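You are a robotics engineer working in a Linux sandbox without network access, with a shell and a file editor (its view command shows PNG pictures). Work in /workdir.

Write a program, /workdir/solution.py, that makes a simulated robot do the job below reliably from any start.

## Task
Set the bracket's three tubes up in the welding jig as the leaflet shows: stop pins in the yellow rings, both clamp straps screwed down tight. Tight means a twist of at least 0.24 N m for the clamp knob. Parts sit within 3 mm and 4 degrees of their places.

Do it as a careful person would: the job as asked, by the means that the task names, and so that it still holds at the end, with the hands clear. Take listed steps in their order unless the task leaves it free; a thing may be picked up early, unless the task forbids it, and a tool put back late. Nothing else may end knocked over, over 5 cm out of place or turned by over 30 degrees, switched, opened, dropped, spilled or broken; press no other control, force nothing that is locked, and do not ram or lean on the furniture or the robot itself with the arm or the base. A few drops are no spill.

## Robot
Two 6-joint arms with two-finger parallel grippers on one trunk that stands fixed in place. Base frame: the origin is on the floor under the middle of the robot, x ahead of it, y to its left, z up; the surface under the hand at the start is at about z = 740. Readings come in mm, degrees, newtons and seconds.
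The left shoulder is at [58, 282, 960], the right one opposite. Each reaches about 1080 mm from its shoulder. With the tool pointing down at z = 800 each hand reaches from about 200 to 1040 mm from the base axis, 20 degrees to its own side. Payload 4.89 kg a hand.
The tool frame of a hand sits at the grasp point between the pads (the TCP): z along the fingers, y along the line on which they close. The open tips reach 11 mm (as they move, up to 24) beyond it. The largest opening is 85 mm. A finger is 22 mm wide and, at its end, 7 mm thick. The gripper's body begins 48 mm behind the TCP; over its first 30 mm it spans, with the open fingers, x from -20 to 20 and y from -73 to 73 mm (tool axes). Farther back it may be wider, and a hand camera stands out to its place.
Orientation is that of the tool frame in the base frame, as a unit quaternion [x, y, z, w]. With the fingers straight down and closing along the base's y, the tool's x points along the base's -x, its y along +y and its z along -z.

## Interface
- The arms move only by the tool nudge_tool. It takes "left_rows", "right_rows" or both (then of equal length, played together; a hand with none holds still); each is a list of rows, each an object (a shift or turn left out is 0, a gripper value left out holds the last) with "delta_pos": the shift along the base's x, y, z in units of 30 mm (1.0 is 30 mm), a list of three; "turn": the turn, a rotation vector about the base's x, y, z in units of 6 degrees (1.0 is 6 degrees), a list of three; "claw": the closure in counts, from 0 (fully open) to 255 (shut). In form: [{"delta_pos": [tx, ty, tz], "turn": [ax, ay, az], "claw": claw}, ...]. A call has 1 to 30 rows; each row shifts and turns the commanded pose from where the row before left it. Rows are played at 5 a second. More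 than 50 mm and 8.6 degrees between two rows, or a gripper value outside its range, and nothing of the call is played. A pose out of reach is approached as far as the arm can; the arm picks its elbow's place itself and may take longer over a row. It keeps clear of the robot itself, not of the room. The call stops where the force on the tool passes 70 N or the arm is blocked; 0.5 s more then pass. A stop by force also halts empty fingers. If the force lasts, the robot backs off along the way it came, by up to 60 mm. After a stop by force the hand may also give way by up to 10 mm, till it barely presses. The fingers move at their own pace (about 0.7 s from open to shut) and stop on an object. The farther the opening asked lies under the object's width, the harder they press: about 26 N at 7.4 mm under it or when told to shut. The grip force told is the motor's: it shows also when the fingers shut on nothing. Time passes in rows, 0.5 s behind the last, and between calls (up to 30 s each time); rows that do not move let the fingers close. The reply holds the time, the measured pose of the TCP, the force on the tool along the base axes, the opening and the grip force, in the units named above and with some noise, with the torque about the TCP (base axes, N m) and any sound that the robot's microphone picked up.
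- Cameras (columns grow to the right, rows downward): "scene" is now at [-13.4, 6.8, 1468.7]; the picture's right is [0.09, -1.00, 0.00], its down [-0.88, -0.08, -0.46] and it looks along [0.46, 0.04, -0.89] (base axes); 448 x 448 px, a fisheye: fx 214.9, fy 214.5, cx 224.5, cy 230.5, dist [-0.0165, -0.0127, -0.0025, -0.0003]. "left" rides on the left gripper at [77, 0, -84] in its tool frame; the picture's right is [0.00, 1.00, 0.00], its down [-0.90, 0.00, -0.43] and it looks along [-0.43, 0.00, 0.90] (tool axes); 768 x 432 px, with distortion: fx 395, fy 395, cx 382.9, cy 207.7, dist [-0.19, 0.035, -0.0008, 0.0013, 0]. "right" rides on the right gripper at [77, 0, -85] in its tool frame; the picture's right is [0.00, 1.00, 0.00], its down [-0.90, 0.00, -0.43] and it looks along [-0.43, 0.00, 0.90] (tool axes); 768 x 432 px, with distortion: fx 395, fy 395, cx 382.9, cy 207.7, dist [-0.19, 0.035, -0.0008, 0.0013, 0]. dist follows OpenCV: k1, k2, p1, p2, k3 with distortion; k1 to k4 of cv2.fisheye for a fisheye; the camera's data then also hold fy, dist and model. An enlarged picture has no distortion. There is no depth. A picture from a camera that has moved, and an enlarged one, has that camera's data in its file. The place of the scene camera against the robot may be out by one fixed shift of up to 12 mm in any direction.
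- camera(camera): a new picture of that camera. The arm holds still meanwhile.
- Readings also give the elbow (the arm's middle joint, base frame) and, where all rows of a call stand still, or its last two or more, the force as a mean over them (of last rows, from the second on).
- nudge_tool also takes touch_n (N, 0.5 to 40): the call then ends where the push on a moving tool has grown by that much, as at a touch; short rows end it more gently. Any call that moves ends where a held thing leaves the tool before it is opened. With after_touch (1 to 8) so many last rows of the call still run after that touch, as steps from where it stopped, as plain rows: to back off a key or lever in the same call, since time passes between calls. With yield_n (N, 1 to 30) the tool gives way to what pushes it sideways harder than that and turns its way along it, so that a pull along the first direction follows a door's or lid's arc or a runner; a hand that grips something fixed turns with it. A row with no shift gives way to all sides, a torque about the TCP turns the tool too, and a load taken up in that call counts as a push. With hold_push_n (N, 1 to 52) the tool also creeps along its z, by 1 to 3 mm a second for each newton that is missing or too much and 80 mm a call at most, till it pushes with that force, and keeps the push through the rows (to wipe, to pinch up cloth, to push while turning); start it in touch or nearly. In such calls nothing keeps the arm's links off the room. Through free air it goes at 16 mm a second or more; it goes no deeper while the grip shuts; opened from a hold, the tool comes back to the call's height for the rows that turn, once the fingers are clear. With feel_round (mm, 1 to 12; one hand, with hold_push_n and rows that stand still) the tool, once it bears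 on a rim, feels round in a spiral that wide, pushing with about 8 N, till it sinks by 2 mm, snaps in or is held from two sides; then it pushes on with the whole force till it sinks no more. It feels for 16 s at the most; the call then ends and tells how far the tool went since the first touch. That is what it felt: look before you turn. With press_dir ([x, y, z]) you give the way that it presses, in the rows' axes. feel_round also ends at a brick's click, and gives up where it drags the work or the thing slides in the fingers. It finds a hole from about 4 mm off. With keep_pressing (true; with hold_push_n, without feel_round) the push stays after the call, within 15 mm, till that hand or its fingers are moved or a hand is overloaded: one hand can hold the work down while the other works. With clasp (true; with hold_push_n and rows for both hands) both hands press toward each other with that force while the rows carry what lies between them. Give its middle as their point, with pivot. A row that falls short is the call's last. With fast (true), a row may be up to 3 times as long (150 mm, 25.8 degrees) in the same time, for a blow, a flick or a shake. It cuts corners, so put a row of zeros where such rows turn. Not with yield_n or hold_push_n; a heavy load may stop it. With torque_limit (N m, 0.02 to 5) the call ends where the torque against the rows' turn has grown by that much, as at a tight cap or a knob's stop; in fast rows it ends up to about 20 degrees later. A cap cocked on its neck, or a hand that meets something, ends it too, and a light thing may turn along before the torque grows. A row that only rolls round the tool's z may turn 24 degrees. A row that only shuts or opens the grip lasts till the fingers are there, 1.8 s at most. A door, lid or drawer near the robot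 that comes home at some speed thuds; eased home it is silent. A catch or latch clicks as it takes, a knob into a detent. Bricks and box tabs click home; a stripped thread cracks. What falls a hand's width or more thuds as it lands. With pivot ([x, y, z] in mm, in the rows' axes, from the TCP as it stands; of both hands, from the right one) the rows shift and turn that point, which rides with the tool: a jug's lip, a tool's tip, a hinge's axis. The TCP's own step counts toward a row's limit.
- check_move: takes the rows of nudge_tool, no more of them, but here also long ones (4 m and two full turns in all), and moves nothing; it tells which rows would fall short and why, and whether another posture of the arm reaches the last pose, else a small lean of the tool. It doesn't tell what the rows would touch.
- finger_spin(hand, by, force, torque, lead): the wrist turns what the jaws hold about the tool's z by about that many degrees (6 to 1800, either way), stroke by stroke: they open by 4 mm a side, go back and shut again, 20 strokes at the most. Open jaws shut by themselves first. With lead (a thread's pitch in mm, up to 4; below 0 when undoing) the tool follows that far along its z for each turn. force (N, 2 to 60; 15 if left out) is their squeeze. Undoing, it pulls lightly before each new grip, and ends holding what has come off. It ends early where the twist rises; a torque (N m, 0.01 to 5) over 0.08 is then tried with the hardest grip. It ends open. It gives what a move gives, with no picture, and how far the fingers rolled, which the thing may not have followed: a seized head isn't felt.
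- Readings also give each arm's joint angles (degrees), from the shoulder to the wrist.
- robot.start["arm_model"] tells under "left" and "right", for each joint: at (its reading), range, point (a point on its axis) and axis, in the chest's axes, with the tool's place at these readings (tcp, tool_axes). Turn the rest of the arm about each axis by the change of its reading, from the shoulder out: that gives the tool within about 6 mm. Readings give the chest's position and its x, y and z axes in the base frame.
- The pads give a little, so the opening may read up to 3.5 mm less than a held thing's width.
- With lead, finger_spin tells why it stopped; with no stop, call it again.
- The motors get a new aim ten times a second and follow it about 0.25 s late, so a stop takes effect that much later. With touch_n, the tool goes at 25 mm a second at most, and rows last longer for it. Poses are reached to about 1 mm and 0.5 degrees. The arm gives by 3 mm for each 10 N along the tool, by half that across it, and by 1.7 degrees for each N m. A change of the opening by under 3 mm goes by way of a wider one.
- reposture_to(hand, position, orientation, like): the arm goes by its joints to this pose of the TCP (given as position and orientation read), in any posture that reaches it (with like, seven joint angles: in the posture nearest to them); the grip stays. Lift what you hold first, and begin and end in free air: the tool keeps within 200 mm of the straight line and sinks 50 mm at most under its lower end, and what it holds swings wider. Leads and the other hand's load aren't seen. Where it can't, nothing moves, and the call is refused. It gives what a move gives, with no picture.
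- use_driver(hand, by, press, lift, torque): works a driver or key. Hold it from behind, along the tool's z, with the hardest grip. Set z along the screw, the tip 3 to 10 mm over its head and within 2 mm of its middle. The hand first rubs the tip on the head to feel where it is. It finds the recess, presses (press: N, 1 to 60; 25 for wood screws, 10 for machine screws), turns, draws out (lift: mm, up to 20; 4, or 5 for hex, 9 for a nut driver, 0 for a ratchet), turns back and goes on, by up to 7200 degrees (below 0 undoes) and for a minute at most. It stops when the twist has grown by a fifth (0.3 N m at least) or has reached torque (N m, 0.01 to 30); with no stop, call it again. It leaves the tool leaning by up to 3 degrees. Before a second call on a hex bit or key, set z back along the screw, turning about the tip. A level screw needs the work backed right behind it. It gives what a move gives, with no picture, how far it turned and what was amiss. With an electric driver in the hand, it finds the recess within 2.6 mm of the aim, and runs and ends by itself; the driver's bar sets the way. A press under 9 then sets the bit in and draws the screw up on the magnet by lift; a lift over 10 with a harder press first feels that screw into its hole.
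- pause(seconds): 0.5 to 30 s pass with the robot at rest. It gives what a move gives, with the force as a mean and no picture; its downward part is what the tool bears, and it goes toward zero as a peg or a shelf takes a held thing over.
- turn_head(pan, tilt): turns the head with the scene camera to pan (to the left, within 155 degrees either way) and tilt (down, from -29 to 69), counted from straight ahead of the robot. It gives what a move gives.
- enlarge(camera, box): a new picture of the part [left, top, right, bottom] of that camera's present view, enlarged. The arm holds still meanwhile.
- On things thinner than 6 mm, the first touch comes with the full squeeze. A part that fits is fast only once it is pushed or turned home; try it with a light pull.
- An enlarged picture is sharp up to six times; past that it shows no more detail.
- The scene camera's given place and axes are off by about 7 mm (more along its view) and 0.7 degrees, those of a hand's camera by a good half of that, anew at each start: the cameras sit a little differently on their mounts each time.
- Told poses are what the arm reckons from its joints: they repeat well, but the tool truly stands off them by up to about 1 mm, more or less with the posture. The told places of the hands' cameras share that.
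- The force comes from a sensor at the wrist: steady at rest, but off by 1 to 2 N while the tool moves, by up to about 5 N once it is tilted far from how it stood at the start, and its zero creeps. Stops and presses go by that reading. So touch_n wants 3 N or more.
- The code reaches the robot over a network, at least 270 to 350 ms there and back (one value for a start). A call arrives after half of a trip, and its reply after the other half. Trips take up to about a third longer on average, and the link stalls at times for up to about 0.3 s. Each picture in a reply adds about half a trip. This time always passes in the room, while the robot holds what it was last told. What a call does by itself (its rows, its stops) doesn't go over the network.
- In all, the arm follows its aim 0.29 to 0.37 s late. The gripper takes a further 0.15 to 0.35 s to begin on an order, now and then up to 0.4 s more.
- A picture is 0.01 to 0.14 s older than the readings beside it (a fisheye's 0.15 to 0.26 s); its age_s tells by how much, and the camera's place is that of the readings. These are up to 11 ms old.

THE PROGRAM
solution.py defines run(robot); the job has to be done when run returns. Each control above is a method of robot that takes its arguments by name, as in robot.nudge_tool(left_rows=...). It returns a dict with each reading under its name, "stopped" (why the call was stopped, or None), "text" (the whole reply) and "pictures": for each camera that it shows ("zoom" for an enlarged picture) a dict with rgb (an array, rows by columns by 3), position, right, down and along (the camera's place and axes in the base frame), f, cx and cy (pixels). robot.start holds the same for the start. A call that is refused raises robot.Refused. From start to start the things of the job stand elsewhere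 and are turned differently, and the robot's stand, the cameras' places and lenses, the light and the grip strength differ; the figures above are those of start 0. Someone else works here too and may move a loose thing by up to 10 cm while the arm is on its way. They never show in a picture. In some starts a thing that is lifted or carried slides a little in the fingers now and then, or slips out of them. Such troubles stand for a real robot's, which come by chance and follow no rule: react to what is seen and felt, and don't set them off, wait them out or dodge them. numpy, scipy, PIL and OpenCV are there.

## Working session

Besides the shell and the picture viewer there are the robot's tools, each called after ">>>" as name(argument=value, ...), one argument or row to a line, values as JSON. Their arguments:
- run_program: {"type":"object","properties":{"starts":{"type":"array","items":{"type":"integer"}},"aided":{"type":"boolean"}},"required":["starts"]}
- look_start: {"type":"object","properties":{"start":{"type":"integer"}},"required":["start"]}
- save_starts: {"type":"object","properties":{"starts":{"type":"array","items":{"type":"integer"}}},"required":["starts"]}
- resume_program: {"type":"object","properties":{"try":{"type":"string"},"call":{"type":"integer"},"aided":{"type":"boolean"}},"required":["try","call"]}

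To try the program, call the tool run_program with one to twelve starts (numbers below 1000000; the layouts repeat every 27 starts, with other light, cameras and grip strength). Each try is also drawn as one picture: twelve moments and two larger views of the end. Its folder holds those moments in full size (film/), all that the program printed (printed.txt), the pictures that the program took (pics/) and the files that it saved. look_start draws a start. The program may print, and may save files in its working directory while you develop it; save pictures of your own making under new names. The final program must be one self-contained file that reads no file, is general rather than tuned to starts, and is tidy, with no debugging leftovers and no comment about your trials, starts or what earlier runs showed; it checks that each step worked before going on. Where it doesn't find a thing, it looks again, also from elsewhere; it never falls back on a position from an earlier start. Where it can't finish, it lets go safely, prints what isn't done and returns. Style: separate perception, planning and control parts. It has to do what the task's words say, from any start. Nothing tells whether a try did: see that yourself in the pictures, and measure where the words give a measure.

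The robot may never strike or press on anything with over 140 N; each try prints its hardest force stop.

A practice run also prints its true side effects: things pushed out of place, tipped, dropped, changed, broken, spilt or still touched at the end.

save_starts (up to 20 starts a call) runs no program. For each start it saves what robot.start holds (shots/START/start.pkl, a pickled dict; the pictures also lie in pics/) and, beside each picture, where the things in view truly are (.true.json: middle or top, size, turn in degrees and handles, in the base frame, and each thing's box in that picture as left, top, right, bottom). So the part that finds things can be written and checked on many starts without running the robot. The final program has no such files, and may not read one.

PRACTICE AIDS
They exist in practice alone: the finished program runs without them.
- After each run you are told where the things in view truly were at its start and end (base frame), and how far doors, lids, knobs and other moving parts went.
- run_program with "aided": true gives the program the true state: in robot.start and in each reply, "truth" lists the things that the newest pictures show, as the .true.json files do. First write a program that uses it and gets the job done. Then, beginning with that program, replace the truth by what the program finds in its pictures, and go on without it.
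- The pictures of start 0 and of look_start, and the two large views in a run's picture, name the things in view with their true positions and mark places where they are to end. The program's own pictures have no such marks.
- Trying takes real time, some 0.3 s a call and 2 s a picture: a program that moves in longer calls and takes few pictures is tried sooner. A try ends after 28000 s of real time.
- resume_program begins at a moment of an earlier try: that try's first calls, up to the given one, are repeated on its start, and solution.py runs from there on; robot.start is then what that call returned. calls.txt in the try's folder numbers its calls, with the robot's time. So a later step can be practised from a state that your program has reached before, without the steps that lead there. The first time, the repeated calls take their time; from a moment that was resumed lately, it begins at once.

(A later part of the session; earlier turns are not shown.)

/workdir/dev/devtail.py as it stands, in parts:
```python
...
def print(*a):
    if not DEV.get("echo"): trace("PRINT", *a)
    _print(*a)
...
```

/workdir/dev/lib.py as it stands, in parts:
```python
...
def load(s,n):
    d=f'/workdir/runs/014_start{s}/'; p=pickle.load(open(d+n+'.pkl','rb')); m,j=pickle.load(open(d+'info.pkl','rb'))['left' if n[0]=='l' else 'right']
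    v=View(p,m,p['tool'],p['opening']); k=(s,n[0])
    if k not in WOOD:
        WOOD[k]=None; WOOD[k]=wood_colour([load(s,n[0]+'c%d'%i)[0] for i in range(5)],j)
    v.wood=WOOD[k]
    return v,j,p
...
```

```bash
cd /workdir && cat src/e_plan.py
```

```text
# ======================================================================================
# Planning: grasps, places to look from, and ways to get there
# ======================================================================================

APPROACH = 70.0
CLEAR_LEVEL = 78.0


def gaps(points, needs, solids, within=20.0):
    """The room left between the points and each solid that is near them."""
    low, high = points.min(0) - within, points.max(0) + within
    found = []
    for solid in solids:
        if (solid.high > low).all() and (solid.low < high).all():
            near = ((points > solid.low - within) & (points < solid.high + within)).all(1)
            if near.any():
                found.append((solid.distance(points[near]) - needs[near]).min())
    return np.array(found)


def hand_gaps(tools, opening, solids):
    points, needs = hand_skin(round(opening))
    return gaps(np.vstack([apply(tool, points) for tool in tools]), np.tile(needs, len(tools)), solids)


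def crowding(tool, kind, pose, opening, solids):
    """The cost of how near the hand comes to things as it closes in on a part or leaves it."""
    closed = hand_gaps([tool], kind.width, solids)
    if (closed < 0.6).any():
        return np.inf
    swept = [tool @ shift(0, 0, -back) for back in (0, 15, 35, APPROACH)]
    room = np.r_[closed, hand_gaps(swept, opening, solids), hand_gaps(swept[:1], 50, [s.at(pose) for s in kind.body]) + 2]
    return np.inf if (room < 0.6).any() else float(np.sum(np.maximum(5 - room, 0) ** 2) / 8)


def strain(arm, tools):
    """The cost of each tool pose for the arm; infinite where it is out of reach."""
    postures = arm.postures(tools)
    lean = np.degrees(np.arccos(np.clip(-tools[..., 2, 2], -1, 1)))
    roll = np.abs(postures[..., 5])
    across = -np.sign(arm.shoulder[1]) * tools[..., 1, 3]
    cost = ((lean / 22) ** 2 + (np.maximum(30 - arm.spare_reach(postures), 0) / 12) ** 2
            + roll / 200 + (np.maximum(roll - 150, 0) / 12) ** 2 + (np.maximum(across - 150, 0) / 80) ** 2)
    return np.where(arm.reaches(tools) & (across < 340), cost, np.inf)


@lru_cache(maxsize=None)
def holds(kind):
    """Ways to hold a kind of part, as the tool's poses in the part's frame, and their costs."""
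    tip = finger_tip(kind.width)
    options = []
    if kind.round:
        seats = [(1, 8, 0.0), (1, 3, 1.0), (8, 6, 0.7)] if kind is PIN else [(5, 7, 0.0), (5, 3, 1.0)]
        for (height, depth, cost), tilt, flip in product(seats, range(0, 91, 10), (0, 180)):
            hold = shift(0, 0, height) @ turn("y", tilt) @ turn("z", flip) @ FINGERS_DOWN @ shift(0, 0, depth - tip)
            options.append((hold, cost))
    else:
        length, _, top = kind.points.max(0)
        pad = corners(np.linspace(-11, 11, 12), [0], np.linspace(tip - 38, tip, 39))
        floors = [(-5, 0.0), (1.2, 0.3)] if kind is STRAP else [(3, 0.0), (9, 1.5)]
        for (floor, cost), tilt, flip in product(floors, range(-60, 61, 10), (0, 180)):
            hold = turn("y", tilt) @ turn("z", flip) @ FINGERS_DOWN
            hold = moved(hold, UP * (floor - top - apply(hold, pad)[:, 2].min()))
            touching = apply(hold, pad)[np.abs(apply(hold, pad)[:, 2]) <= top]
            for offset in (0, 7, -7, 14, -14, 24, -24, 36, -36, 50, -50):
                if abs(offset) < 0.5 * length:
                    options.append((moved(hold, (offset - touching[:, 0].mean(), 0, 0)),
                                    cost + 60 / len(touching) + (offset / 15) ** 2))
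    return np.array([hold for hold, _ in options]), np.array([cost for _, cost in options])


def equivalents(kind, pose):
    """The poses in which the part fills the same space, each with a cost of nothing."""
    if kind.round:
        if abs(pose[2, 2]) < 0.7:
            pose = pose @ turn("z", heading(inverse(pose)[:2, 2]))
        return [(pose @ turn("z", spin), 0.0) for spin in range(0, 360, 15)]
    pose = max((pose @ twin for twin in kind.twins), key=lambda twin: twin[2, 2])
    return [(pose @ turn("z", spin), 0.0) for spin in ((0,) if kind is BRACE else (0, 180))]


@dataclass
class Transfer:
    """One hand's taking of a part from `source` to `target`."""
    hand: str
    hold: np.ndarray
    source: np.ndarray
    target: np.ndarray
    opening: float
    cost: float
    final: bool = True


def lifted(scene, kind, pose):
    """The part raised straight up until it is clear of all that stands on the jig."""
    return moved(pose, UP * max(scene.jig[2, 3] + CLEAR_LEVEL - apply(pose, kind.points)[:, 2].min(), 0))


def plan_transfer(scene, arms, part, sources, targets, limit=60.0):
    """The cheapest direct transfer, or None; sources and targets are (pose, cost) pairs."""
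    kind, solids = part.kind, scene.obstacles(part)
    grips, grip_costs = holds(kind)
    best = None

    def strains(arm, options):
        poses = np.array([pose for pose, _ in options])
        rises = np.array([lifted(scene, kind, pose) for pose in poses])
        tools = poses[None] @ grips[:, None]
        free = arm.reaches(tools @ shift(0, 0, -APPROACH)) & arm.reaches((0.5 * (poses + rises))[None] @ grips[:, None])
        return np.where(free, strain(arm, tools) + [cost for _, cost in options], np.inf)

    def cheapest(grip, options, costs, openings, bound):
        choice = (bound, None, None)
        for index in np.argsort(costs):
            for opening, extra in openings:
                if costs[index] + extra < choice[0]:
                    pose = options[index][0]
                    cost = costs[index] + extra + crowding(pose @ grip, kind, pose, kind.width + opening, solids)
                    choice = min(choice, (cost, pose, kind.width + opening), key=lambda entry: entry[0])
        return choice

    for hand, arm in arms.items():
        taking, putting = strains(arm, sources), strains(arm, targets)
        least = grip_costs + taking.min(1) + putting.min(1)
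        for i in np.argsort(least):
            if least[i] >= limit:
                break
            take, source, opening = cheapest(grips[i], sources, taking[i], [(14, 0.0), (7, 2.0)],
                                             limit - grip_costs[i] - putting[i].min())
            if source is not None:
                put, target, _ = cheapest(grips[i], targets, putting[i], [(8, 0.0)], limit - grip_costs[i] - take)
                if target is not None:
                    limit = grip_costs[i] + take + put
                    best = Transfer(hand, grips[i], source, target, opening, limit)
    return best


def free_spots(scene, part):
    """Poses for the part on clear bench, handy ones first."""
    solids = scene.obstacles(part)[1:]
    rest = set_on(part.kind, frame(axes=levelled(part.kind, part.pose)[:3, :3]), scene.jig[2, 3] + BENCH_LEVEL)
    places = apply(scene.jig, corners(np.arange(-170, 140, 30), np.arange(-480, 481, 30), [0])) * [1, 1, 0]
    order = np.linalg.norm(places[:, :2] - part.centre[:2], axis=1) + 2 * np.maximum(places[:, 0] - 800, 0)
    upright = part.kind.round and rest[2, 2] > 0.7
    for place in places[np.argsort(order)]:
        poses = [moved(turn("z", yaw) @ rest, place) for yaw in ((0,) if upright else range(0, 360, 45))]
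        poses = [pose for pose in poses if (BENCH.distance(apply(inverse(scene.jig) @ shift(0, 0, -25) @ pose, part.kind.points)) < 30).all()
                 and apply(inverse(scene.jig) @ pose, part.kind.points)[:, 0].min() > BENCH.low[0] + 20
                 and not (gaps(apply(pose, part.kind.skin), np.zeros(len(part.kind.skin)), solids, 30) < 28).any()]
        if poses:
            yield poses


def plan_move(scene, arms, part, targets):
    """The next transfer that brings a part to one of the targets, by way of clear bench if need be."""
    kind = part.kind
    sources = equivalents(kind, part.pose)
    direct = plan_transfer(scene, arms, part, sources, targets)
    if direct is not None and direct.cost < 22:
        return direct
    if lean_of(kind, part.pose) > 5:
        level = set_on(kind, levelled(kind, part.pose), apply(part.pose, kind.points)[:, 2].min())
        sources = sources + [(pose, 3.0) for pose, _ in equivalents(kind, level)]
    best, total = direct, 80.0 if direct is None else direct.cost - 10
    for spot in islice(free_spots(scene, part), 0, 24, 4):
        onward = [(pose, plan_transfer(scene, arms, part, equivalents(kind, pose), targets, 25)) for pose in spot]
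        stops = [(twin, plan.cost) for pose, plan in onward if plan is not None for twin, _ in equivalents(kind, pose)]
        first = plan_transfer(scene, arms, part, sources, stops, total) if stops else None
        if first is not None:
            first.final = False
            return first
    return best


def plan_set_down(scene, arm, part, in_hand):
    """A pose on clear bench for a part that is in the hand already."""
    solids = scene.obstacles()
    for spot in islice(free_spots(scene, part), 40):
        poses = [frame(pose[:3, 3]) @ turn("z", spin) @ frame(axes=pose[:3, :3])
                 for pose in spot for spin in (range(0, 360, 30) if len(spot) == 1 and part.kind.round else (0,))]
        costs = strain(arm, np.array(poses) @ inverse(in_hand))
        best = poses[costs.argmin()]
        if costs.min() < 12 and (hand_gaps([best @ inverse(in_hand)], part.kind.width + 9, solids[1:]) > 4).all():
            return best
    return None


def calibration_poses(arm, jig):
    """Tool poses that show the jig from different sides and with the hand turned differently."""
    bearing, side = heading(jig[:3, 3] - arm.shoulder), np.sign(arm.shoulder[1])
    for yaw, tilt, distance in ((0, 0, 400), (0, 25, 250), (90 * side, -5, 300), (-90 * side, -5, 300), (-150 * side, -35, 330)):
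        attitude = turn("z", bearing + yaw) @ turn("y", -tilt) @ FINGERS_DOWN
        camera = attitude @ CAMERA @ turn("x", 7)
        posture = arm.postures(moved(attitude, jig[:3, 3] - distance * camera[:3, 2] - camera[:3, 3]))
        posture[1] -= max(15 - arm.spare_reach(posture), 0)
        yield arm.pose(posture)


@lru_cache(maxsize=None)
def outlooks():
    """Tool attitudes that put a point well above the fingers in the picture, and the line of sight of each."""
    sight = (CAMERA @ turn("x", 10))[:3, :3]
    directions = [np.eye(4)] + [turn("z", way) @ turn("y", tilt) @ turn("z", -way)
                                for tilt in (12, 22, 32, 42, 52) for way in range(0, 360, 20)]
    cameras = np.array([(way @ turn("z", spin) @ turn("x", 180))[:3, :3] for way in directions for spin in range(0, 360, 15)])
    return np.array([frame(axes=camera @ sight.T) for camera in cameras]), cameras[:, :, 2]


def plan_look(scene, arm, now, points, towards, distance):
    """A tool pose from which the camera sees the points, looking about `towards`; and its cost."""
    tools, sights = outlooks()
    middle = (points.min(0) + points.max(0)) / 2
    options = []
    for stretch in (1.0, 1.3):
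        tools = tools.copy()
        tools[:, :3, 3] = middle - stretch * distance * sights - tools[:, :3, :3] @ CAMERA[:3, 3]
        cameras = tools @ CAMERA
        local = (points[None] - cameras[:, None, :3, 3]) @ cameras[:, :3, :3]
        x, y = np.moveaxis(local[..., :2] / np.maximum(local[..., 2:], 1), -1, 0)
        unseen = np.maximum.reduce([np.abs(x) - 1.0, -y - 0.5, y - 0.14, 0 * x]).mean(1)
        change = np.abs(arm.postures(tools) - arm.postures(now))[:, 3:].sum(1)
        costs = (0.25 * strain(arm, tools) + 60 * unseen + change / 120 + 5 * (stretch - 1)
                 + (np.degrees(np.arccos(np.clip(sights @ towards / norm(towards), -1, 1))) / 8) ** 2)
        options += [(costs[i], tools[i]) for i in np.argsort(costs)[:150] if np.isfinite(costs[i])]
    solids, floor = scene.obstacles(), scene.jig[2, 3] + CLEAR_LEVEL - 15
    for cost, tool in sorted(options, key=lambda option: option[0]):
        if apply(tool, hand_skin(WIDEST)[0])[:, 2].min() > floor and not (hand_gaps([tool], WIDEST, solids) < 15).any():
            return tool, cost
    return None, np.inf


def plan_route(scene, arm, start, end, opening, load=None):
    """Tool poses that lead up, over and down from start to end; `load` is a held part's points in the tool's frame."""
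    points, needs = hand_skin(round(opening))
    if load is not None:
        points, needs = np.vstack([points, load]), np.r_[needs, np.zeros(len(load))]
    first, last = arm.postures(start), arm.postures(end)

    def leg(a, b):
        steps = max(norm(arm.pose(a)[:3, 3] - arm.pose(b)[:3, 3]) / 35, np.abs(a - b)[[0, 3, 4, 5]].sum() / 7.5)
        postures = np.linspace(a, b, int(np.ceil(steps)) + 1)[1:]
        postures[:, 1] -= np.maximum(3 - arm.spare_reach(postures), 0)
        return [arm.pose(posture) for posture in postures]

    hang = max(pose[2, 3] - apply(pose, points)[:, 2].min() for pose in [start] + leg(first, last))
    cruise = scene.jig[2, 3] + CLEAR_LEVEL + hang
    for back, rise in ((0, 0), (50, 0), (100, 30), (200, 60), (300, 150)):
        stations = [first, first.copy(), first.copy(), last.copy(), last.copy(), last]
        for station in stations[1:5]:
            station[2] = max(station[2], cruise + rise)
        for station in stations[2:4]:
            station[1] = min(station[1], max(station[1] - back, 520))
        route = [pose for a, b in zip(stations, stations[1:]) for pose in leg(a, b)]
        least = min([12.0, *(min(gaps(apply(pose, points), needs, [scene.leaflet]), default=12) - 2 for pose in (start, end))])
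        if all((gaps(apply(pose, points), needs, [scene.leaflet]) >= least).all() for pose in route):
            return route[:-1] + [end]
    return None


@dataclass
class Stroke:
    """A hand's grip on a knob in the knob's frame, and the turns about the stud between which it can screw."""
    hand: str
    hold: np.ndarray
    first: float
    last: float


def plan_stroke(scene, arms, knob):
    """The longest stroke with the most upright hand; far studs need the hand to lean."""
    solids, spins = scene.obstacles(knob), np.arange(360, -360, -6)
    options = []
    for (hand, arm), tilt, flip in product(arms.items(), range(0, 41, 5), (0, 180)):
        hold = shift(0, 0, 5) @ turn("y", tilt) @ turn("z", flip) @ FINGERS_DOWN @ shift(0, 0, 7 - finger_tip(KNOB.width))
        tools = np.array([frame(knob.centre) @ turn("z", spin) @ hold for spin in spins])
        free = arm.reaches(tools, 12, 8) & arm.reaches(tools @ shift(0, 0, -APPROACH))
        edges = np.flatnonzero(np.diff(np.r_[0, free, 0]))
        for begin, end in zip(edges[::2], edges[1::2] - 1):
            if end - begin >= 8:
                options.append((tilt / 5 + 40 / (end - begin) + strain(arm, tools[begin:end]).mean() / 4,
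                                tools[begin:end + 1:3], Stroke(hand, hold, spins[begin], spins[end])))
    for _, tools, stroke in sorted(options, key=lambda option: option[0]):
        if not (hand_gaps([moved(tool, -7 * UP) for tool in tools], KNOB.width + 12, solids) < 2).any():
            return stroke
    return None
```

```bash
cd /workdir && cat src/f_control.py
```

```text
# ======================================================================================
# Control: moving, feeling, gripping and screwing
# ======================================================================================

TIGHT = 0.42
THREAD_PITCH = 1.25


class Mishap(Exception):
    """Something did not go as planned; the job looks again and has another try."""


class Link:
    """The robot and its newest readings."""

    def __init__(self, robot):
        self.robot, self.readings = robot, robot.start

    def nudge(self, hand, rows, **options):
        try:
            self.readings = self.robot.nudge_tool(**{hand + "_rows": rows}, **options)
        except self.robot.Refused as refusal:
            raise Mishap(f"a move was refused ({refusal})") from refusal
        return self.readings["stopped"]


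class Arm:
    def __init__(self, link, name):
        self.link, self.name = link, name
        start = link.robot.start
        self.kinematics = Kinematics(start["arm_model"][name], np.array(start["chest position"]))
        self.mount, self.wood = np.eye(4), None
        self.load = None

    def reading(self, name):
        return np.array(self.link.readings[f"{self.name}_{name}"], float)

    @property
    def pose(self):
        return frame(self.reading("position"), Rotation.from_quat(self.reading("orientation")).as_matrix())

    @property
    def opening(self):
        return float(self.reading("gripper_width"))

    def look(self):
        picture = self.link.robot.camera(camera=self.name)["pictures"][self.name]
        return View(picture, self.mount, self.pose, self.opening, self.wood)

    def play(self, rows, **options):
        """Plays the rows and returns why they were stopped, if they were."""
        stopped = None
        while rows and not stopped:
            stopped, rows = self.link.nudge(self.name, rows[:30], **options), rows[30:]
            if self.load is not None and not self.load.held:
                raise Mishap(f"the {self.load.kind.name} slipped out of the fingers")
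        return stopped

    def rows_along(self, poses, stride):
        rows, last = [], self.pose
        for pose in poses:
            offset, rotation = difference(last, pose)
            count = int(max(norm(offset) // stride, norm(rotation) // 8.4)) + 1
            rows += [{"delta_pos": list(offset / count / 30), "turn": list(rotation / count / 6)}] * count
            last = pose
        return rows

    def follow(self, poses, opening=None):
        """Goes through free air along the poses."""
        rows = self.rows_along(poses, 40) + [{}]
        if opening is not None:
            rows[0] = {**rows[0], "claw": claw_for(opening)}
        stopped = self.play(rows)
        offset, rotation = difference(self.pose, poses[-1])
        if stopped or norm(offset) > 8 or norm(rotation) > 4:
            raise Mishap(f"the {self.name} arm did not get where it should ({stopped or 'it fell short'})")

    def settle(self, pose):
        for _ in range(3):
            offset, rotation = difference(self.pose, pose)
            if norm(offset) < 0.3 and norm(rotation) < 0.3:
                break
            self.follow([pose])

    def feel(self, pose, force=5.0):
        """Goes slowly toward the pose and tells whether it touched something on the way."""
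        return bool(self.play(self.rows_along([pose], 4), touch_n=force))

    def feel_round(self, radius):
        self.play([{}] * 3, hold_push_n=7, feel_round=radius, press_dir=[0, 0, -1])

    def set_opening(self, opening):
        self.play([{"claw": claw_for(opening)}])

    def twist_about(self, centre):
        """The torque on the hand about the upright line through the centre."""
        lever = (self.pose[:3, 3] - centre) / 1000
        return float((self.reading("torque") + np.cross(lever, self.reading("wrist_force")))[2])


def claw_for(opening):
    return int(np.clip(round(255 - 3 * opening), 0, 255))


class Load:
    """A part in a hand."""

    def __init__(self, arm, kind, pose):
        self.arm, self.kind, self.grip = arm, kind, arm.opening
        self.pose = pose

    @property
    def pose(self):
        return self.arm.pose @ self.in_hand

    @pose.setter
    def pose(self, pose):
        self.in_hand = inverse(self.arm.pose) @ pose

    @property
    def held(self):
        return self.arm.opening > max(self.grip - 12, 4)

    def tool_for(self, pose):
        return pose @ inverse(self.in_hand)

    def settle(self, pose):
        self.arm.settle(self.tool_for(pose))

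    def feel(self, pose, force=5.0):
        return self.arm.feel(self.tool_for(pose), force)

    def height_over(self, pose):
        return self.pose[2, 3] - pose[2, 3]


def take(arm, kind, tool, pose, least_width):
    """Closes in along the fingers and grips the part, which should then be at `pose`."""
    along = tool[:3, 2]
    arm.settle(moved(tool, -APPROACH * along))
    if arm.feel(tool, 4.0):
        if (tool[:3, 3] - arm.pose[:3, 3]) @ along > 3:
            raise Mishap(f"the fingers met something on their way to the {kind.name}")
        arm.follow([moved(arm.pose, 0.7 * UP)])
    arm.set_opening(0)
    if not least_width <= arm.opening <= kind.width + 4:
        raise Mishap(f"the fingers shut to {arm.opening:.0f} mm, which is not the {kind.name}")
    across = arm.pose[:3, 1]
    arm.load = Load(arm, kind, moved(pose, across * (across @ (arm.pose[:3, 3] - tool[:3, 3]))))
    if arm.feel(moved(arm.pose, 16 * UP), 15.0):
        raise Mishap(f"the {kind.name} does not come up freely")


def let_go(arm):
    """Opens the fingers a little and draws them back along their length."""
    arm.load = None
    arm.set_opening(max(arm.opening, 25) + 9)
    arm.feel(arm.pose @ shift(0, 0, -25), 10.0)
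    arm.follow([arm.pose @ shift(0, 0, -30)])


def set_down(load, pose):
    """Lowers the part onto the bench."""
    if not load.feel(moved(pose, -15 * UP)):
        raise Mishap(f"the {load.kind.name} found no support")


def lay_tube(load, goal, aside, jig):
    """Lowers a tube beside its place and slides it against the stops both ways."""
    load.settle(moved(goal, aside + 40 * UP))
    load.feel(moved(goal, aside - 8 * UP), 6.0)
    if load.height_over(goal) > 2.5:
        load.feel(moved(goal, aside - 3 * UP), 14.0)
        if load.height_over(goal) > 5:
            raise Mishap(f"the {load.kind.name} came down on something")
    ways = [jig[:3, 0], jig[:3, 1]][::-1 if load.kind is SHORT else 1]
    for way, rise in zip(ways + ways[:1], (0.6, 0, 0)):
        level = frame(load.pose[:3, 3] + rise * UP, goal[:3, :3])
        load.settle(moved(level, -0.8 * sum(other for other in ways if other is not way)))
        ahead = (goal[:3, 3] - load.pose[:3, 3]) @ way
        if not load.feel(moved(load.pose, (max(ahead, 0) + 14) * way), 7.0):
            raise Mishap(f"the {load.kind.name} met no stop")
    load.feel(moved(load.pose, -2 * UP), 4.0)


def insert(load, goal, aside, free_height):
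    """Lowers a pin into its hole, or a strap or knob over its stud; they meet at `free_height` over the goal."""
    start = moved(goal, (free_height + 3) * UP)
    if load.feel(moved(start, aside)):
        raise Mishap(f"the {load.kind.name} came down on something")
    if np.any(aside):
        load.feel(start, 8.0)
    load.settle(start)
    load.feel(moved(goal, -2 * UP))
    if load.height_over(goal) > 3:
        load.arm.feel_round(4)
    if load.height_over(goal) > 3:
        raise Mishap(f"the {load.kind.name} stuck {load.height_over(goal):.0f} mm over its seat")


def screw_down(arm, stroke, centre):
    """Turns the knob stroke by stroke until it is tight; the open fingers are round it already."""
    def tool(spin):
        return frame(centre - UP * THREAD_PITCH * (turned + now - spin) / 360) @ turn("z", spin) @ stroke.hold

    def arc(end):
        return [tool(spin) for spin in np.linspace(now, end, int(abs(end - now) // 8) + 2)[1:]]

    def spin_near(spin):
        return spin + wrapped(heading((arm.pose @ inverse(stroke.hold))[:3, 0]) - spin)

    turned, now, careful, gripping = 0.0, spin_near((stroke.first + stroke.last) / 2), 0, False
    while turned < 4000:
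        if now - stroke.last < 6 or not gripping:
            arm.set_opening(KNOB.width + 11)
            arm.follow([moved(pose, UP * (tool(now)[2, 3] - pose[2, 3])) for pose in arc(stroke.first)])
            now, rest = stroke.first, arm.twist_about(centre)
            arm.set_opening(0)
            gripping = abs(arm.opening - KNOB.width) < 4
            if not gripping:
                raise Mishap("the fingers missed the knob")
        if careful:
            end, careful = now - 5, careful - 1
            arm.play(arm.rows_along(arc(end), 40) + [{}])
        else:
            end = max(stroke.last, now - 224)
            careful = 12 * bool(arm.play(arm.rows_along(arc(end), 40), torque_limit=0.15))
        reached = spin_near((now + end) / 2)
        turned, now = turned + now - reached, reached
        torque = arm.twist_about(centre) - rest
        trace(f"turned {turned:.0f} torque {torque:.2f} careful {careful} F {arm.reading('wrist_force')} w {arm.opening}")
        if torque > TIGHT:
            return
        careful = max(careful, int(torque > 0.15))
    raise Mishap("the knob turns without getting tight")
```

```bash
cd /workdir && cat src/g_job.py; cat dev/devtail.py dev/build.py dev/lib.py
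```

```text
# ======================================================================================
# The job
# ======================================================================================


@dataclass(eq=False)
class Step:
    """A part's place in the jig, and how far aside of it the part is lowered to clear its neighbours."""
    name: str
    kind: Kind
    place: np.ndarray
    aside: tuple = (0, 0, 0)

    def targets(self, jig):
        options = equivalents(self.kind, jig @ self.place)
        if self.kind is LONG:
            options += [(set_on(LONG, frame(pose[:3, 3], turn("y", -lean)[:3, :3] @ pose[:3, :3]), jig[2, 3]), lean)
                        for pose, _ in options for lean in (5, 10, 15)]
        return options


STEPS = [
    Step("stop pin for the long tube", PIN, frame(RINGS[0] + 17.5 * UP)),
    Step("stop pin for the short tube", PIN, frame(RINGS[1] + 17.5 * UP)),
    Step("long tube", LONG, shift(75, -12.5, 12.5) @ turn("z", 90), (-6, -12, 0)),
    Step("short tube", SHORT, shift(-25, 100, 12.5), (-12, -6, 0)),
    Step("brace", BRACE, shift(18.66, 43.66, 12.5) @ turn("z", -45), (-8, -8, 0)),
    Step("stop pin for the brace", PIN, frame(RINGS[2] + 17.5 * UP), (-2, -2, 0)),
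    Step("strap on the long tube", STRAP, CLAMPS[0] @ shift(0, 0, 29)),
    Step("strap on the short tube", STRAP, CLAMPS[1] @ shift(0, 0, 29)),
    Step("knob on the long tube's strap", KNOB, CLAMPS[0] @ shift(0, 0, 52)),
    Step("knob on the short tube's strap", KNOB, CLAMPS[1] @ shift(0, 0, 52)),
]
FREE_HEIGHTS = {PIN: 14.0, STRAP: STUD_TOP - 25, KNOB: STUD_TOP - 40}
SCREWED_DOWN = 7.0
TRIES = 8


class Job:
    def __init__(self, robot):
        link = Link(robot)
        self.arms = {name: Arm(link, name) for name in ("right", "left")}
        self.reach = {name: arm.kinematics for name, arm in self.arms.items()}
        self.arm = self.arms["left"]
        self.scene = Scene(shift(850, 20, 756))
        self.done = {}
        self.last_seen = None

    # ---- getting about

    def travel(self, tool, opening=None):
        arm = self.arm
        load = None if arm.load is None else apply(arm.load.in_hand, arm.load.kind.skin)
        route = plan_route(self.scene, arm.kinematics, arm.pose, tool, max(arm.opening, opening or 0), load)
        if route is None:
            raise Mishap("there is no way past the leaflet")
        arm.follow(route, opening)

    def park(self):
        side = np.sign(self.arm.kinematics.shoulder[1])
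        self.travel(moved(FINGERS_DOWN, (560, side * 500, 1080)), WIDEST)

    def use(self, hand):
        """Makes this the working arm; the other waits at its side."""
        if self.arm.name != hand:
            self.park()
            self.arm = self.arms[hand]
        return self.arm

    # ---- looking

    def find_jig(self):
        for place in ((680, -60, 1120), (660, 60, 1100), (720, -160, 1100), (760, 0, 1060)):
            self.travel(moved(turn("z", 10) @ FINGERS_DOWN, place), WIDEST)
            view = self.arm.look()
            jig = match_holes(view, self.scene.jig, (180, 220), range(-20, 21, 2))
            if len(Sighting.of(view, jig).places) >= 8:
                self.scene = Scene(jig)
                return
        raise Mishap("the jig is not to be seen")

    def calibrate_camera(self):
        """Looks at the jig from five sides to learn how the working arm's camera sits; returns the jig and the views."""
        arm, jig = self.arm, self.scene.jig
        sightings = []
        for tool in calibration_poses(arm.kinematics, jig):
            self.travel(tool, WIDEST)
            sightings.append(Sighting.of(arm.look(), jig))
        sightings = [sighting for sighting in sightings if len(sighting.places) >= 6]
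        if len(sightings) < 3:
            raise Mishap(f"the {arm.name} camera does not show the jig well enough")
        arm.mount, jig = calibrate(sightings, jig)
        views = [sighting.view for sighting in sightings]
        for view in views:
            view.pose = view.told @ arm.mount
        arm.wood = wood_colour(views, jig)
        for view in views:
            view.wood = arm.wood
        return jig, views

    def get_bearings(self):
        self.use("right")
        self.find_jig()
        first, views = self.calibrate_camera()
        self.scene = Scene(first)
        self.use("left")
        second, more = self.calibrate_camera()
        self.scene = Scene(between(first, second, 0.5))
        leaflet = find_leaflet(views + more, self.scene.jig)
        trace("jig", self.scene.jig[:3, 3], first[:3, 3] - second[:3, 3], "leaflet", None if leaflet is None else leaflet[:2, 3])
        if leaflet is not None:
            self.scene.leaflet = LEAFLET.at(leaflet)
        self.search(KINDS, apply(self.scene.jig, (0, 500, 0)), rounds=1)

    def look_over(self, points, distance, across, hand=None):
        """Two views of the points, from either side along `across`."""
        def looks(name):
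            plans = [plan_look(self.scene, self.reach[name], self.arms[name].pose, points, side * across - UP, distance)
                     for side in (0.5, -0.5)]
            return sorted(plans, key=lambda plan: plan[1])

        hands = [hand] if hand else list(self.arms)
        hand = min(hands, key=lambda name: sum(cost for _, cost in looks(name)) + 12 * (name != self.arm.name))
        views = []
        for tool, _ in looks(hand):
            if tool is not None:
                self.use(hand)
                self.travel(tool, WIDEST)
                view = self.arm.look()
                view.pose = self.scene.jig @ inverse(jig_from_here(view, self.scene.jig)) @ view.pose
                views.append(view)
        return views

    def inspect(self, kind, pose, hand=None, aslant=0):
        """Two close views of a part's place, from both its sides."""
        across = turn("z", aslant + (0 if kind.round else heading(pose[:3, 0])))[:3, 1]
        return self.look_over(apply(pose, kind.points), 170 + np.ptp(kind.points[:, 0]) / 5, across, hand)

    def search(self, kinds, near, rounds=2):
        """Looks over the bench piece by piece, from `near` outward, until none of these kinds is missing."""
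        centres = apply(self.scene.jig, corners((-90, 150), (-380, 0, 380), [0]))
        centres = sorted(centres, key=lambda centre: norm((centre - near) * [0.3, 1, 0]))
        for across, centre in product([np.array([0, 0.5, 0]), np.array([0.8, 0.3, 0])][:rounds], centres):
            if not set(kinds) & set(self.scene.missing()):
                return
            refresh(self.look_over(centre + corners((-125, 125), (-210, 210), [0]), 380, across), self.scene)
            trace("search", centre, [(p.kind.name[-5:], p.centre.round().tolist(), round(lean_of(p.kind, p.pose))) for p in self.scene.parts if not p.placed])

    def look_again(self, kind):
        """Finds a part that is no longer where it was: first close by, then all over the bench."""
        near = self.scene.jig[:3, 3] if self.last_seen is None else np.array([*self.last_seen[:2], self.scene.jig[2, 3]])
        if kind in self.scene.missing():
            refresh(self.look_over(near + corners((-90, 90), (-130, 130), [0]), 290, np.array([0, 0.8, 0])), self.scene)
        self.search([kind], near)

    # ---- one step

    def choose(self, step):
        """The loose part that is easiest to bring to the step's place, and the next transfer for it."""
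        self.look_again(step.kind)
        options = [(part, plan_move(self.scene, self.reach, part, step.targets(self.scene.jig)))
                   for part in self.scene.parts if part.kind is step.kind and not part.placed]
        if not options:
            raise Mishap(f"no {step.kind.name} is to be seen")
        return min(options, key=lambda option: np.inf if option[1] is None
                   else option[1].cost + 10 * (not option[1].final) + 2 * (option[1].hand != self.arm.name))

    def pick(self, step):
        """Takes a part for the step in hand; returns the transfer and where the part is to go."""
        part, plan = self.choose(step)
        self.last_seen = part.centre
        refresh(self.inspect(part.kind, part.pose, plan and plan.hand), self.scene)
        if part not in self.scene.parts:
            raise Mishap(f"the {part.kind.name} is no longer where it was")
        plan = plan_move(self.scene, self.reach, part, step.targets(self.scene.jig))
        if plan is None:
            raise Mishap(f"there is no way to grip the {part.kind.name}")
        arm, tool = self.use(plan.hand), plan.source @ plan.hold
        self.travel(tool @ shift(0, 0, -APPROACH), plan.opening)
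        match = Fitter([arm.look()], self.scene, part).fit(part.kind, part.pose, [3, 3, 0.5, 0.01, 0.01, 3])
        trace("pick", part.kind.name, part.centre, round(lean_of(part.kind, part.pose)), plan.hand, plan.final, round(plan.cost, 1),
              "tilt", round(angle_between(tool[:3, 2], -UP)), "corr", match.pose[:3, 3] - part.centre, round(match.share, 2), truth_error(part.kind, match.pose))
        if not match.good or norm(match.pose[:3, 3] - part.centre) > 5:
            raise Mishap(f"the {part.kind.name} has been moved")
        target = plan.target @ inverse(plan.source) @ part.pose
        self.scene.parts.remove(part)
        take(arm, part.kind, match.pose @ inverse(part.pose) @ tool, match.pose, part.kind.width - 4 if plan.final else 5)
        return plan, target

    def place(self, step, target):
        load, aside = self.arm.load, self.scene.jig[:3, :3] @ step.aside
        self.travel(load.tool_for(lifted(self.scene, step.kind, moved(target, aside))))
        view = self.arm.look()
        jig, before = jig_from_here(view, self.scene.jig), load.pose
        match = fit_in_hand(view, self.scene, step.kind, load.pose)
        if match.good:
            load.pose = match.pose
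        trace("in hand", match.good, round(match.share, 2), *(np.round(v, 1) for v in difference(before, match.pose)), "jig", jig[:3, 3] - self.scene.jig[:3, 3], truth_error(step.kind, load.pose))
        goal = jig @ inverse(self.scene.jig) @ target
        if step.kind.round:
            goal = frame(goal[:3, 3]) @ turn("z", heading(load.pose[:3, 0]))
        load.settle(lifted(self.scene, step.kind, moved(goal, aside)))
        if step.kind.colour == "steel":
            lay_tube(load, goal, aside, jig)
        else:
            insert(load, goal, aside, FREE_HEIGHTS[step.kind])
        trace("placed", load.pose[:3, 3] - goal[:3, 3], self.arm.reading("wrist_force"))
        let_go(self.arm)

    def put_aside(self, pose):
        load = self.arm.load
        self.travel(load.tool_for(lifted(self.scene, load.kind, pose)))
        set_down(load, pose)
        self.scene.parts.append(Part(load.kind, set_on(load.kind, levelled(load.kind, load.pose), self.scene.jig[2, 3] + BENCH_LEVEL)))
        let_go(self.arm)

    def tighten(self, knob):
        stroke = plan_stroke(self.scene, self.reach, knob)
        if stroke is None:
            raise Mishap("neither hand can turn the knob")
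        arm = self.use(stroke.hand)
        hold = turn("z", (stroke.first + stroke.last) / 2) @ stroke.hold
        self.travel(frame(knob.centre) @ hold @ shift(0, 0, -APPROACH), KNOB.width + 11)
        centre = apply(jig_from_here(arm.look(), self.scene.jig) @ inverse(self.scene.jig), knob.centre)
        arm.settle(frame(centre) @ hold @ shift(0, 0, -APPROACH))
        if arm.feel(frame(centre) @ hold, 4.0):
            raise Mishap("the fingers met something on their way to the knob")
        screw_down(arm, stroke, centre)
        let_go(arm)

    def sits(self, part, place):
        """Whether the pictures show the part at its place; a second pair of them has to confirm a no."""
        for aslant in (0, 50):
            match = fit_in_place(self.inspect(part.kind, place, aslant=aslant), self.scene, part, place)
            offset, rotation = difference(place, match.pose)
            trace("sits", part.kind.name, match.good, round(match.share, 2), offset, rotation, truth_error(part.kind, place))
            if match.good and norm(offset[:2]) < 2.6 and abs(offset[2]) < 3.5 and norm(rotation[:2]) < 6 and (part.kind.round or abs(rotation[2]) < 3):
                return True
        return False

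    def do(self, step):
        place = self.scene.jig @ step.place
        part = next((part for part in self.scene.parts if part.placed and part not in self.done.values()), None)
        if part is None:
            plan, target = self.pick(step)
            if not plan.final:
                self.put_aside(target)
                return
            self.place(step, target)
            part = Part(step.kind, place, placed=True)
            self.scene.parts.append(part)
            self.last_seen = part.centre
            if not self.sits(part, place):
                self.scene.parts.remove(part)
                raise Mishap(f"the {step.name} does not sit in its place")
        if step.kind is KNOB:
            self.tighten(part)
            part.pose = moved(place, -SCREWED_DOWN * UP)
            if not self.sits(part, part.pose):
                raise Mishap(f"the {step.name} is tight but not down on its strap")
        self.done[step] = part

    def recover(self):
        """Gets the working hand empty and clear of things, whatever it was doing."""
        arm, load = self.arm, self.arm.load
        if load is not None:
            self.last_seen = load.pose[:3, 3]
        if load is not None and load.held and not arm.feel(moved(arm.pose, 30 * UP), 15.0):
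            spot = plan_set_down(self.scene, arm.kinematics, Part(load.kind, load.pose), load.in_hand)
            if spot is not None:
                self.put_aside(spot)
                return
            arm.feel(moved(arm.pose, -150 * UP))
        if load is not None or apply(arm.pose, hand_skin(WIDEST)[0])[:, 2].min() < self.scene.jig[2, 3] + CLEAR_LEVEL - 20:
            let_go(arm)

    def attempt(self, action, finished):
        """Repeats an action, clearing up after each mishap, until it is finished or the tries are used up."""
        pending = False
        for _ in range(TRIES):
            try:
                if pending:
                    self.recover()
                pending = False
                if not finished():
                    action()
            except Mishap as mishap:
                print(f"Trouble: {mishap}.")
                pending = True
            if finished() and not pending:
                return True
        return False

    def run(self):
        if self.attempt(self.get_bearings, lambda: bool(self.scene.parts)):
            for step in STEPS:
                trace("==", step.name, self.arm.link.readings["clock"])
                if not self.attempt(partial(self.do, step), lambda: step in self.done):
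                    break
        self.attempt(self.park, lambda: self.arm.pose[2, 3] > 1060)
        undone = [step.name for step in STEPS if step not in self.done]
        print("Not done: " + ", ".join(undone) + "." if undone else "The bracket is set up and both knobs are tight.")


def run(robot):
    Job(robot).run()


# ---- development wrapper
import pickle, traceback
np.set_printoptions(suppress=True, linewidth=250, precision=1)
DEV = {"log": [], "out": []}
NAMES_ = {'stop pin': PIN, 'clamp knob': KNOB, 'clamp strap': STRAP, 'long leg tube': LONG, 'short leg tube': SHORT, 'mitred brace': BRACE}
def trace(*a):
    DEV["out"].append(f"[{len(DEV['log'])}] " + " ".join(str(x) for x in a))
    if DEV.get("echo"): print(DEV["out"][-1])
def truth_error(kind, pose):
    c = [t for t in DEV.get("truth") or [] if NAMES_.get(t['name']) is kind]
    if not c: return ""
    X = apply(pose, (0, 0, -7)) if kind is PIN else pose[:3, 3]
    t = min(c, key=lambda t: norm(np.array(t['centre']) - X)); ctr = np.array(t['centre'], float); ctr[2] = np.mean(t['foot_top_z'])
    return f"TRUE-this {ctr - X} yaw {wrapped(t['yaw'] - heading(pose[:3, 0]), 180):.0f} tilt {t['tilt']}"
class Recorder:
    def __init__(s, robot): s.r = robot; s.start = robot.start; s.Refused = robot.Refused
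    def __getattr__(s, name):
        def call(**kw):
            out = getattr(s.r, name)(**kw)
            if out.get("truth"): DEV["truth"] = out["truth"]
            DEV["log"].append((name, kw, {k: ({c: {a: b for a, b in p.items() if a != "rgb"} for c, p in v.items()} if k == "pictures" else v) for k, v in out.items()}))
            if out.get("stopped") and "force on the tool changed" not in out["stopped"]: trace("STOP", out["stopped"][:200])
            return out
        return call
_print = print
def print(*a):
    if not DEV.get("echo"): trace("PRINT", *a)
    _print(*a)
def run(robot):
    try:
        Job(Recorder(robot)).run()
    except Exception:
        print(traceback.format_exc()[-1200:])
    finally:
        if not DEV.get("echo"):
            open("trace.txt", "w").write("\n".join(DEV["out"]) + "\n")
            pickle.dump(({k: v for k, v in robot.start.items() if k != "pictures"}, DEV["log"]), open("log.pkl", "wb"))
import sys,glob,re
src=''.join(open(f).read() for f in sorted(glob.glob('/workdir/src/*.py')))
if 'final' in sys.argv:
    import ast
    drop=set()
    for n in ast.walk(ast.parse(src)):
        if isinstance(n,ast.Expr) and isinstance(n.value,ast.Call) and getattr(n.value.func,'id','')=='trace': drop|=set(range(n.lineno,n.end_lineno+1))
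    src=''.join(l for i,l in enumerate(src.splitlines(True),1) if i not in drop)
else:
    src+=open('/workdir/dev/devtail.py').read()
    for a in sys.argv[1:]: src+=open(a).read()
open('/workdir/solution.py','w').write(src); print(len(src.splitlines()),'lines')
import sys,pickle,json,glob,time,os
for f in sorted(glob.glob('/workdir/src/*.py')): exec(compile(open(f).read(),f,'exec'))
np.set_printoptions(suppress=True,linewidth=200,precision=1)
WOOD={}
def load(s,n):
    d=f'/workdir/runs/014_start{s}/'; p=pickle.load(open(d+n+'.pkl','rb')); m,j=pickle.load(open(d+'info.pkl','rb'))['left' if n[0]=='l' else 'right']
    v=View(p,m,p['tool'],p['opening']); k=(s,n[0])
    if k not in WOOD:
        WOOD[k]=None; WOOD[k]=wood_colour([load(s,n[0]+'c%d'%i)[0] for i in range(5)],j)
    v.wood=WOOD[k]
    return v,j,p
def wire(im,v,solid,col=(0,255,255),sc=1,off=(0,0)):
    P=solid.points; D=np.abs(P@solid.planes[:,:3].T+solid.planes[:,3])<0.02
    for i in range(len(P)):
        for k in range(i):
            if (D[i]&D[k]).sum()>=2:
                X=P[i]+np.linspace(0,1,12)[:,None]*(P[k]-P[i])
                if (((X-v.eye)@v.pose[:3,2])<10).any(): continue
                q=(v.project(X)+0.5-off)*sc-0.5
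                cv2.polylines(im,[np.round(q*16).astype(np.int32)],False,col,1,cv2.LINE_AA,4)
def big(v,sc=2): return cv2.resize(v.rgb[:,:,::-1],None,fx=sc,fy=sc,interpolation=cv2.INTER_CUBIC)
def tile(ims,nc,out='/workdir/dev/t1.png'):
    H=max(i.shape[0] for i in ims); W=max(i.shape[1] for i in ims); nr=-(-len(ims)//nc); T=np.zeros((H*nr,W*nc,3),np.uint8)
    for k,i in enumerate(ims): T[k//nc*H:k//nc*H+i.shape[0],k%nc*W:k%nc*W+i.shape[1]]=i if i.ndim==3 else i[...,None]
    cv2.imwrite(out,T)
NAMES={'stop pin':PIN,'clamp knob':KNOB,'clamp strap':STRAP,'long leg tube':LONG,'short leg tube':SHORT,'mitred brace':BRACE}
def true_pose(t):
    k=NAMES[t['name']]; c=np.array(t['centre'],float)
    if 'foot_top_z' in t and not t['tilt']: c[2]=np.mean(t['foot_top_z'])
    P=frame(c)@turn('z',t['yaw'])
    if k is PIN: P=P@shift(0,0,7)
    return k,P
def sil(v,solids,pose=np.eye(4)):
    m=np.zeros(v.rgb.shape[:2],np.uint8)
    for s in solids:
        X=apply(pose,s.skin(30) if norm(s.high-s.low)>60 else s.points)
        if (((X-v.eye)@v.pose[:3,2])<10).any(): continue
        cv2.fillConvexPoly(m,cv2.convexHull(np.round(v.project(X)).astype(np.int32)),1)
    return m
def draw(im,v,kind,pose,sc=1,col=(255,0,255)):
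    P,N,_=silhouette(kind,pose,v); q=(v.project(P)+0.5)*sc-0.5
    for x in q[v.inside(v.project(P))]: cv2.circle(im,tuple(np.round(x*16).astype(int).tolist()),10,col,-1,cv2.LINE_AA,4)
def err(part,truth):
    c=[(t,*true_pose(t)) for t in truth if NAMES.get(t['name']) is part.kind]
    X=apply(part.pose,(0,0,-7)) if part.kind is PIN else part.centre
    t,k,P=min(c,key=lambda e:norm(np.array(e[0]['centre'])-X)); ctr=np.array(t['centre'],float); ctr[2]=np.mean(t['foot_top_z'])
    lean=angle_between(part.pose[:3,2],UP); dy=wrapped(heading(part.pose[:3,0])-t['yaw']+18*(k is KNOB),{PIN:1e-9,KNOB:72,BRACE:360}.get(k,180))
    return f"{k.name[-5:]} {X-ctr} dyaw {dy:.1f} lean {lean:.0f}/{t['tilt']}"
```

```bash
cd /workdir && cat runs/016_start1/trace.txt | cut -c1-330; ls runs/016_start1 runs/016_start1/pics | head -120
```

```text
[25] jig [813.1 -50.9 755.4] [-0.6 -0.  -0.1] leaflet [1008.8 -162.5]
[31] search [724.2 329.4 755.4] [('p pin', [848.0, -253.0, 771.0], 0), ('p pin', [951.0, -208.0, 771.0], 0), ('p pin', [1019.0, -460.0, 771.0], 0), (' knob', [643.0, -346.0, 751.0], 0), (' knob', [669.0, -90.0, 751.0], 0), ('strap', [755.0, -283.0, 757.0], 0), ('strap', [762.0, -343.0, 757.0], 0), (' tube', [720.0, 145.0, 752.0]
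[31] == stop pin for the long tube 80.6
[38] pick stop pin [ 849.6 -249.5  770.9] 0 right True 0.4 tilt 10 corr [-0.5  0.2 -0.2] 0.99 TRUE-this [0.9 0.4 0.8] yaw 17 tilt 0
[43] PRINT Trouble: the fingers shut to 0 mm, which is not the stop pin.
[57] pick stop pin [ 951.7 -204.   770.9] 0 right True 0.4 tilt 10 corr [-0.   0.4 -0.2] 0.92 TRUE-this [0.3 0.6 0.8] yaw 61 tilt 0
[65] in hand True 1.0 [0.3 0.1 0.5] [-0.   0.3 -0. ] jig [-0.2  0.4  0. ] TRUE-this [-0.6  0.1  1.2] yaw 60 tilt 1
[73] placed [ 0.2 -0.3  0.1] [ 0.9 -0.9  0.8]
[80] sits stop pin True 0.98 [ 0.1 -0.4 -1.9] [0.1 0.1 0. ] TRUE-this [0.1 0.2 0.6] yaw 75 tilt 0
[80] == stop pin for the short tube 199.1
[87] pick stop pin [1019.9 -452.4  770.9] 0 right True 1.7 tilt 20 corr [ 0.2  0.2 -0.1] 0.97 TRUE-this [-0.2  0.2  0.7] yaw 7 tilt 0
[95] in hand True 0.98 [-0.3 -0.6 -0.3] [-0.1  0.  -0. ] jig [-0.4 -0.  -0.1] TRUE-this [ 0.3 -0.   0.6] yaw 8 tilt 0
[102] placed [ 0.   0.1 -0.1] [ 0.9 -1.3  2.8]
[109] sits stop pin True 0.96 [ 0.3  0.  -1.8] [-0.1 -0.1  0. ] TRUE-this [-0.5  0.7  0.6] yaw 53 tilt 0
[109] == long tube 268.5
[115] pick long tube [720.4 144.9 751.9] 0 right True 2.4 tilt 0 corr [ 0.4  0.  -0.7] 1.0 TRUE-this [0.3 0.  1.2] yaw -0 tilt 0
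[123] in hand True 0.83 [0.1 0.  0.3] [-1.   0.   0.2] jig [-0.1  0.3  0.6] TRUE-this [-0.1 -0.1  0.6] yaw 0 tilt 0
[143] placed [-0.1 -0.8 -0.9] [-0.6 -0.9 -2.7]
[150] sits long tube False 0.81 [ 0.3 -2.1 -1.7] [ 0.2 -0.1 -0.1] TRUE-this [-0.1 -0.4  0.6] yaw 0 tilt 0
[154] sits long tube False 0.74 [ 0.1 -1.5  0.1] [ 0.2 -0.6  0. ] TRUE-this [-0.1 -0.4  0.6] yaw 0 tilt 0
[154] PRINT Trouble: the long tube does not sit in its place.
[162] PRINT Trouble: the long tube is no longer where it was.
[170] PRINT Trouble: the long tube is no longer where it was.
[178] PRINT Trouble: the long tube is no longer where it was.
[186] PRINT Trouble: the long tube is no longer where it was.
[194] PRINT Trouble: the long tube is no longer where it was.
[202] PRINT Trouble: the long tube is no longer where it was.
[210] PRINT Trouble: the long tube is no longer where it was.
[211] PRINT Not done: long tube, short tube, brace, stop pin for the brace, strap on the long tube, strap on the short tube, knob on the long tube's strap, knob on the short tube's strap.
runs/016_start1:
calls.txt
film
film.png
log.pkl
pics
printed.txt
solution.py
trace.txt

runs/016_start1/pics:
000_left.json
000_left.png
000_right.json
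000_right.png
000_scene.json
000_scene.png
004_right.json
004_right.png
006_right.json
006_right.png
009_right.json
009_right.png
011_right.json
011_right.png
015_right.json
015_right.png
017_right.json
017_right.png
024_left.json
024_left.png
026_left.json
026_left.png
029_left.json
029_left.png
032_left.json
032_left.png
034_left.json
034_left.png
039_left.json
039_left.png
043_left.json
043_left.png
047_right.json
047_right.png
050_right.json
050_right.png
052_right.json
052_right.png
065_right.json
065_right.png
069_right.json
069_right.png
072_right.json
072_right.png
074_right.json
074_right.png
077_right.json
077_right.png
086_right.json
086_right.png
102_right.json
102_right.png
104_right.json
104_right.png
107_right.json
107_right.png
110_right.json
110_right.png
113_right.json
113_right.png
122_right.json
122_right.png
136_right.json
136_right.png
138_right.json
138_right.png
140_right.json
140_right.png
143_right.json
143_right.png
145_right.json
145_right.png
154_right.json
154_right.png
181_right.json
181_right.png
184_right.json
184_right.png
186_right.json
186_right.png
188_right.json
188_right.png
190_right.json
190_right.png
192_right.json
192_right.png
195_right.json
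195_right.png
197_right.json
197_right.png
199_right.json
199_right.png
201_right.json
201_right.png
204_right.json
204_right.png
206_right.json
206_right.png
208_right.json
208_right.png
210_right.json
210_right.png
212_right.json
212_right.png
215_right.json
215_right.png
217_right.json
217_right.png
219_right.json
```

```bash
cd /workdir && cat runs/016_start1/calls.txt | cut -c1-200 | sed -n 60,90p; python - <<'E'
import pickle
s,l=pickle.load(open('/workdir/runs/016_start1/log.pkl','rb'))
for i in range(36,48):
    n,k,r=l[i]
    print(i+1,n,{a:(len(b) if isinstance(b,list) else b) for a,b in k.items()},r['clock'],r['right_position'],r['right_gripper_width'],r['right_wrist_force'],r['stopped'], [ (t['centre']) for t in r.get('truth',[]) if t['name']=='stop pin'])
print(l[37][2].keys()); print(l[37][2]['pictures'])
E
```

```text
60 156.6 s nudge_tool
61 161.2 s nudge_tool
62 162.9 s nudge_tool
63 164.9 s nudge_tool
64 167.5 s nudge_tool
65 167.8 s camera
66 169.4 s nudge_tool
67 170.8 s nudge_tool
68 172.1 s nudge_tool
69 176.9 s nudge_tool
70 178.2 s nudge_tool
71 179.6 s nudge_tool
72 180.9 s nudge_tool
73 183.1 s nudge_tool
74 184.6 s nudge_tool
75 187.0 s nudge_tool
76 188.4 s nudge_tool
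77 192.2 s nudge_tool
78 192.6 s camera
79 199.1 s nudge_tool
80 199.5 s camera
81 203.9 s nudge_tool
82 204.3 s camera
83 211.4 s nudge_tool
84 214.0 s nudge_tool
85 214.3 s camera
86 220.8 s nudge_tool
87 221.2 s camera
88 222.7 s nudge_tool
89 224.1 s nudge_tool
90 225.4 s nudge_tool
37 nudge_tool {'right_rows': 13} 104.8 [835.0, -249.1, 857.0] 39.6 [0.1, -1.3, 0.3] None [[850.0, -249.0, 764.0], [952.0, -203.0, 764.0], [1020.0, -452.0, 764.0]]Traceback (most recent call last):
  File "<stdin>", line 5, in <module>
KeyError: 'clock'
```

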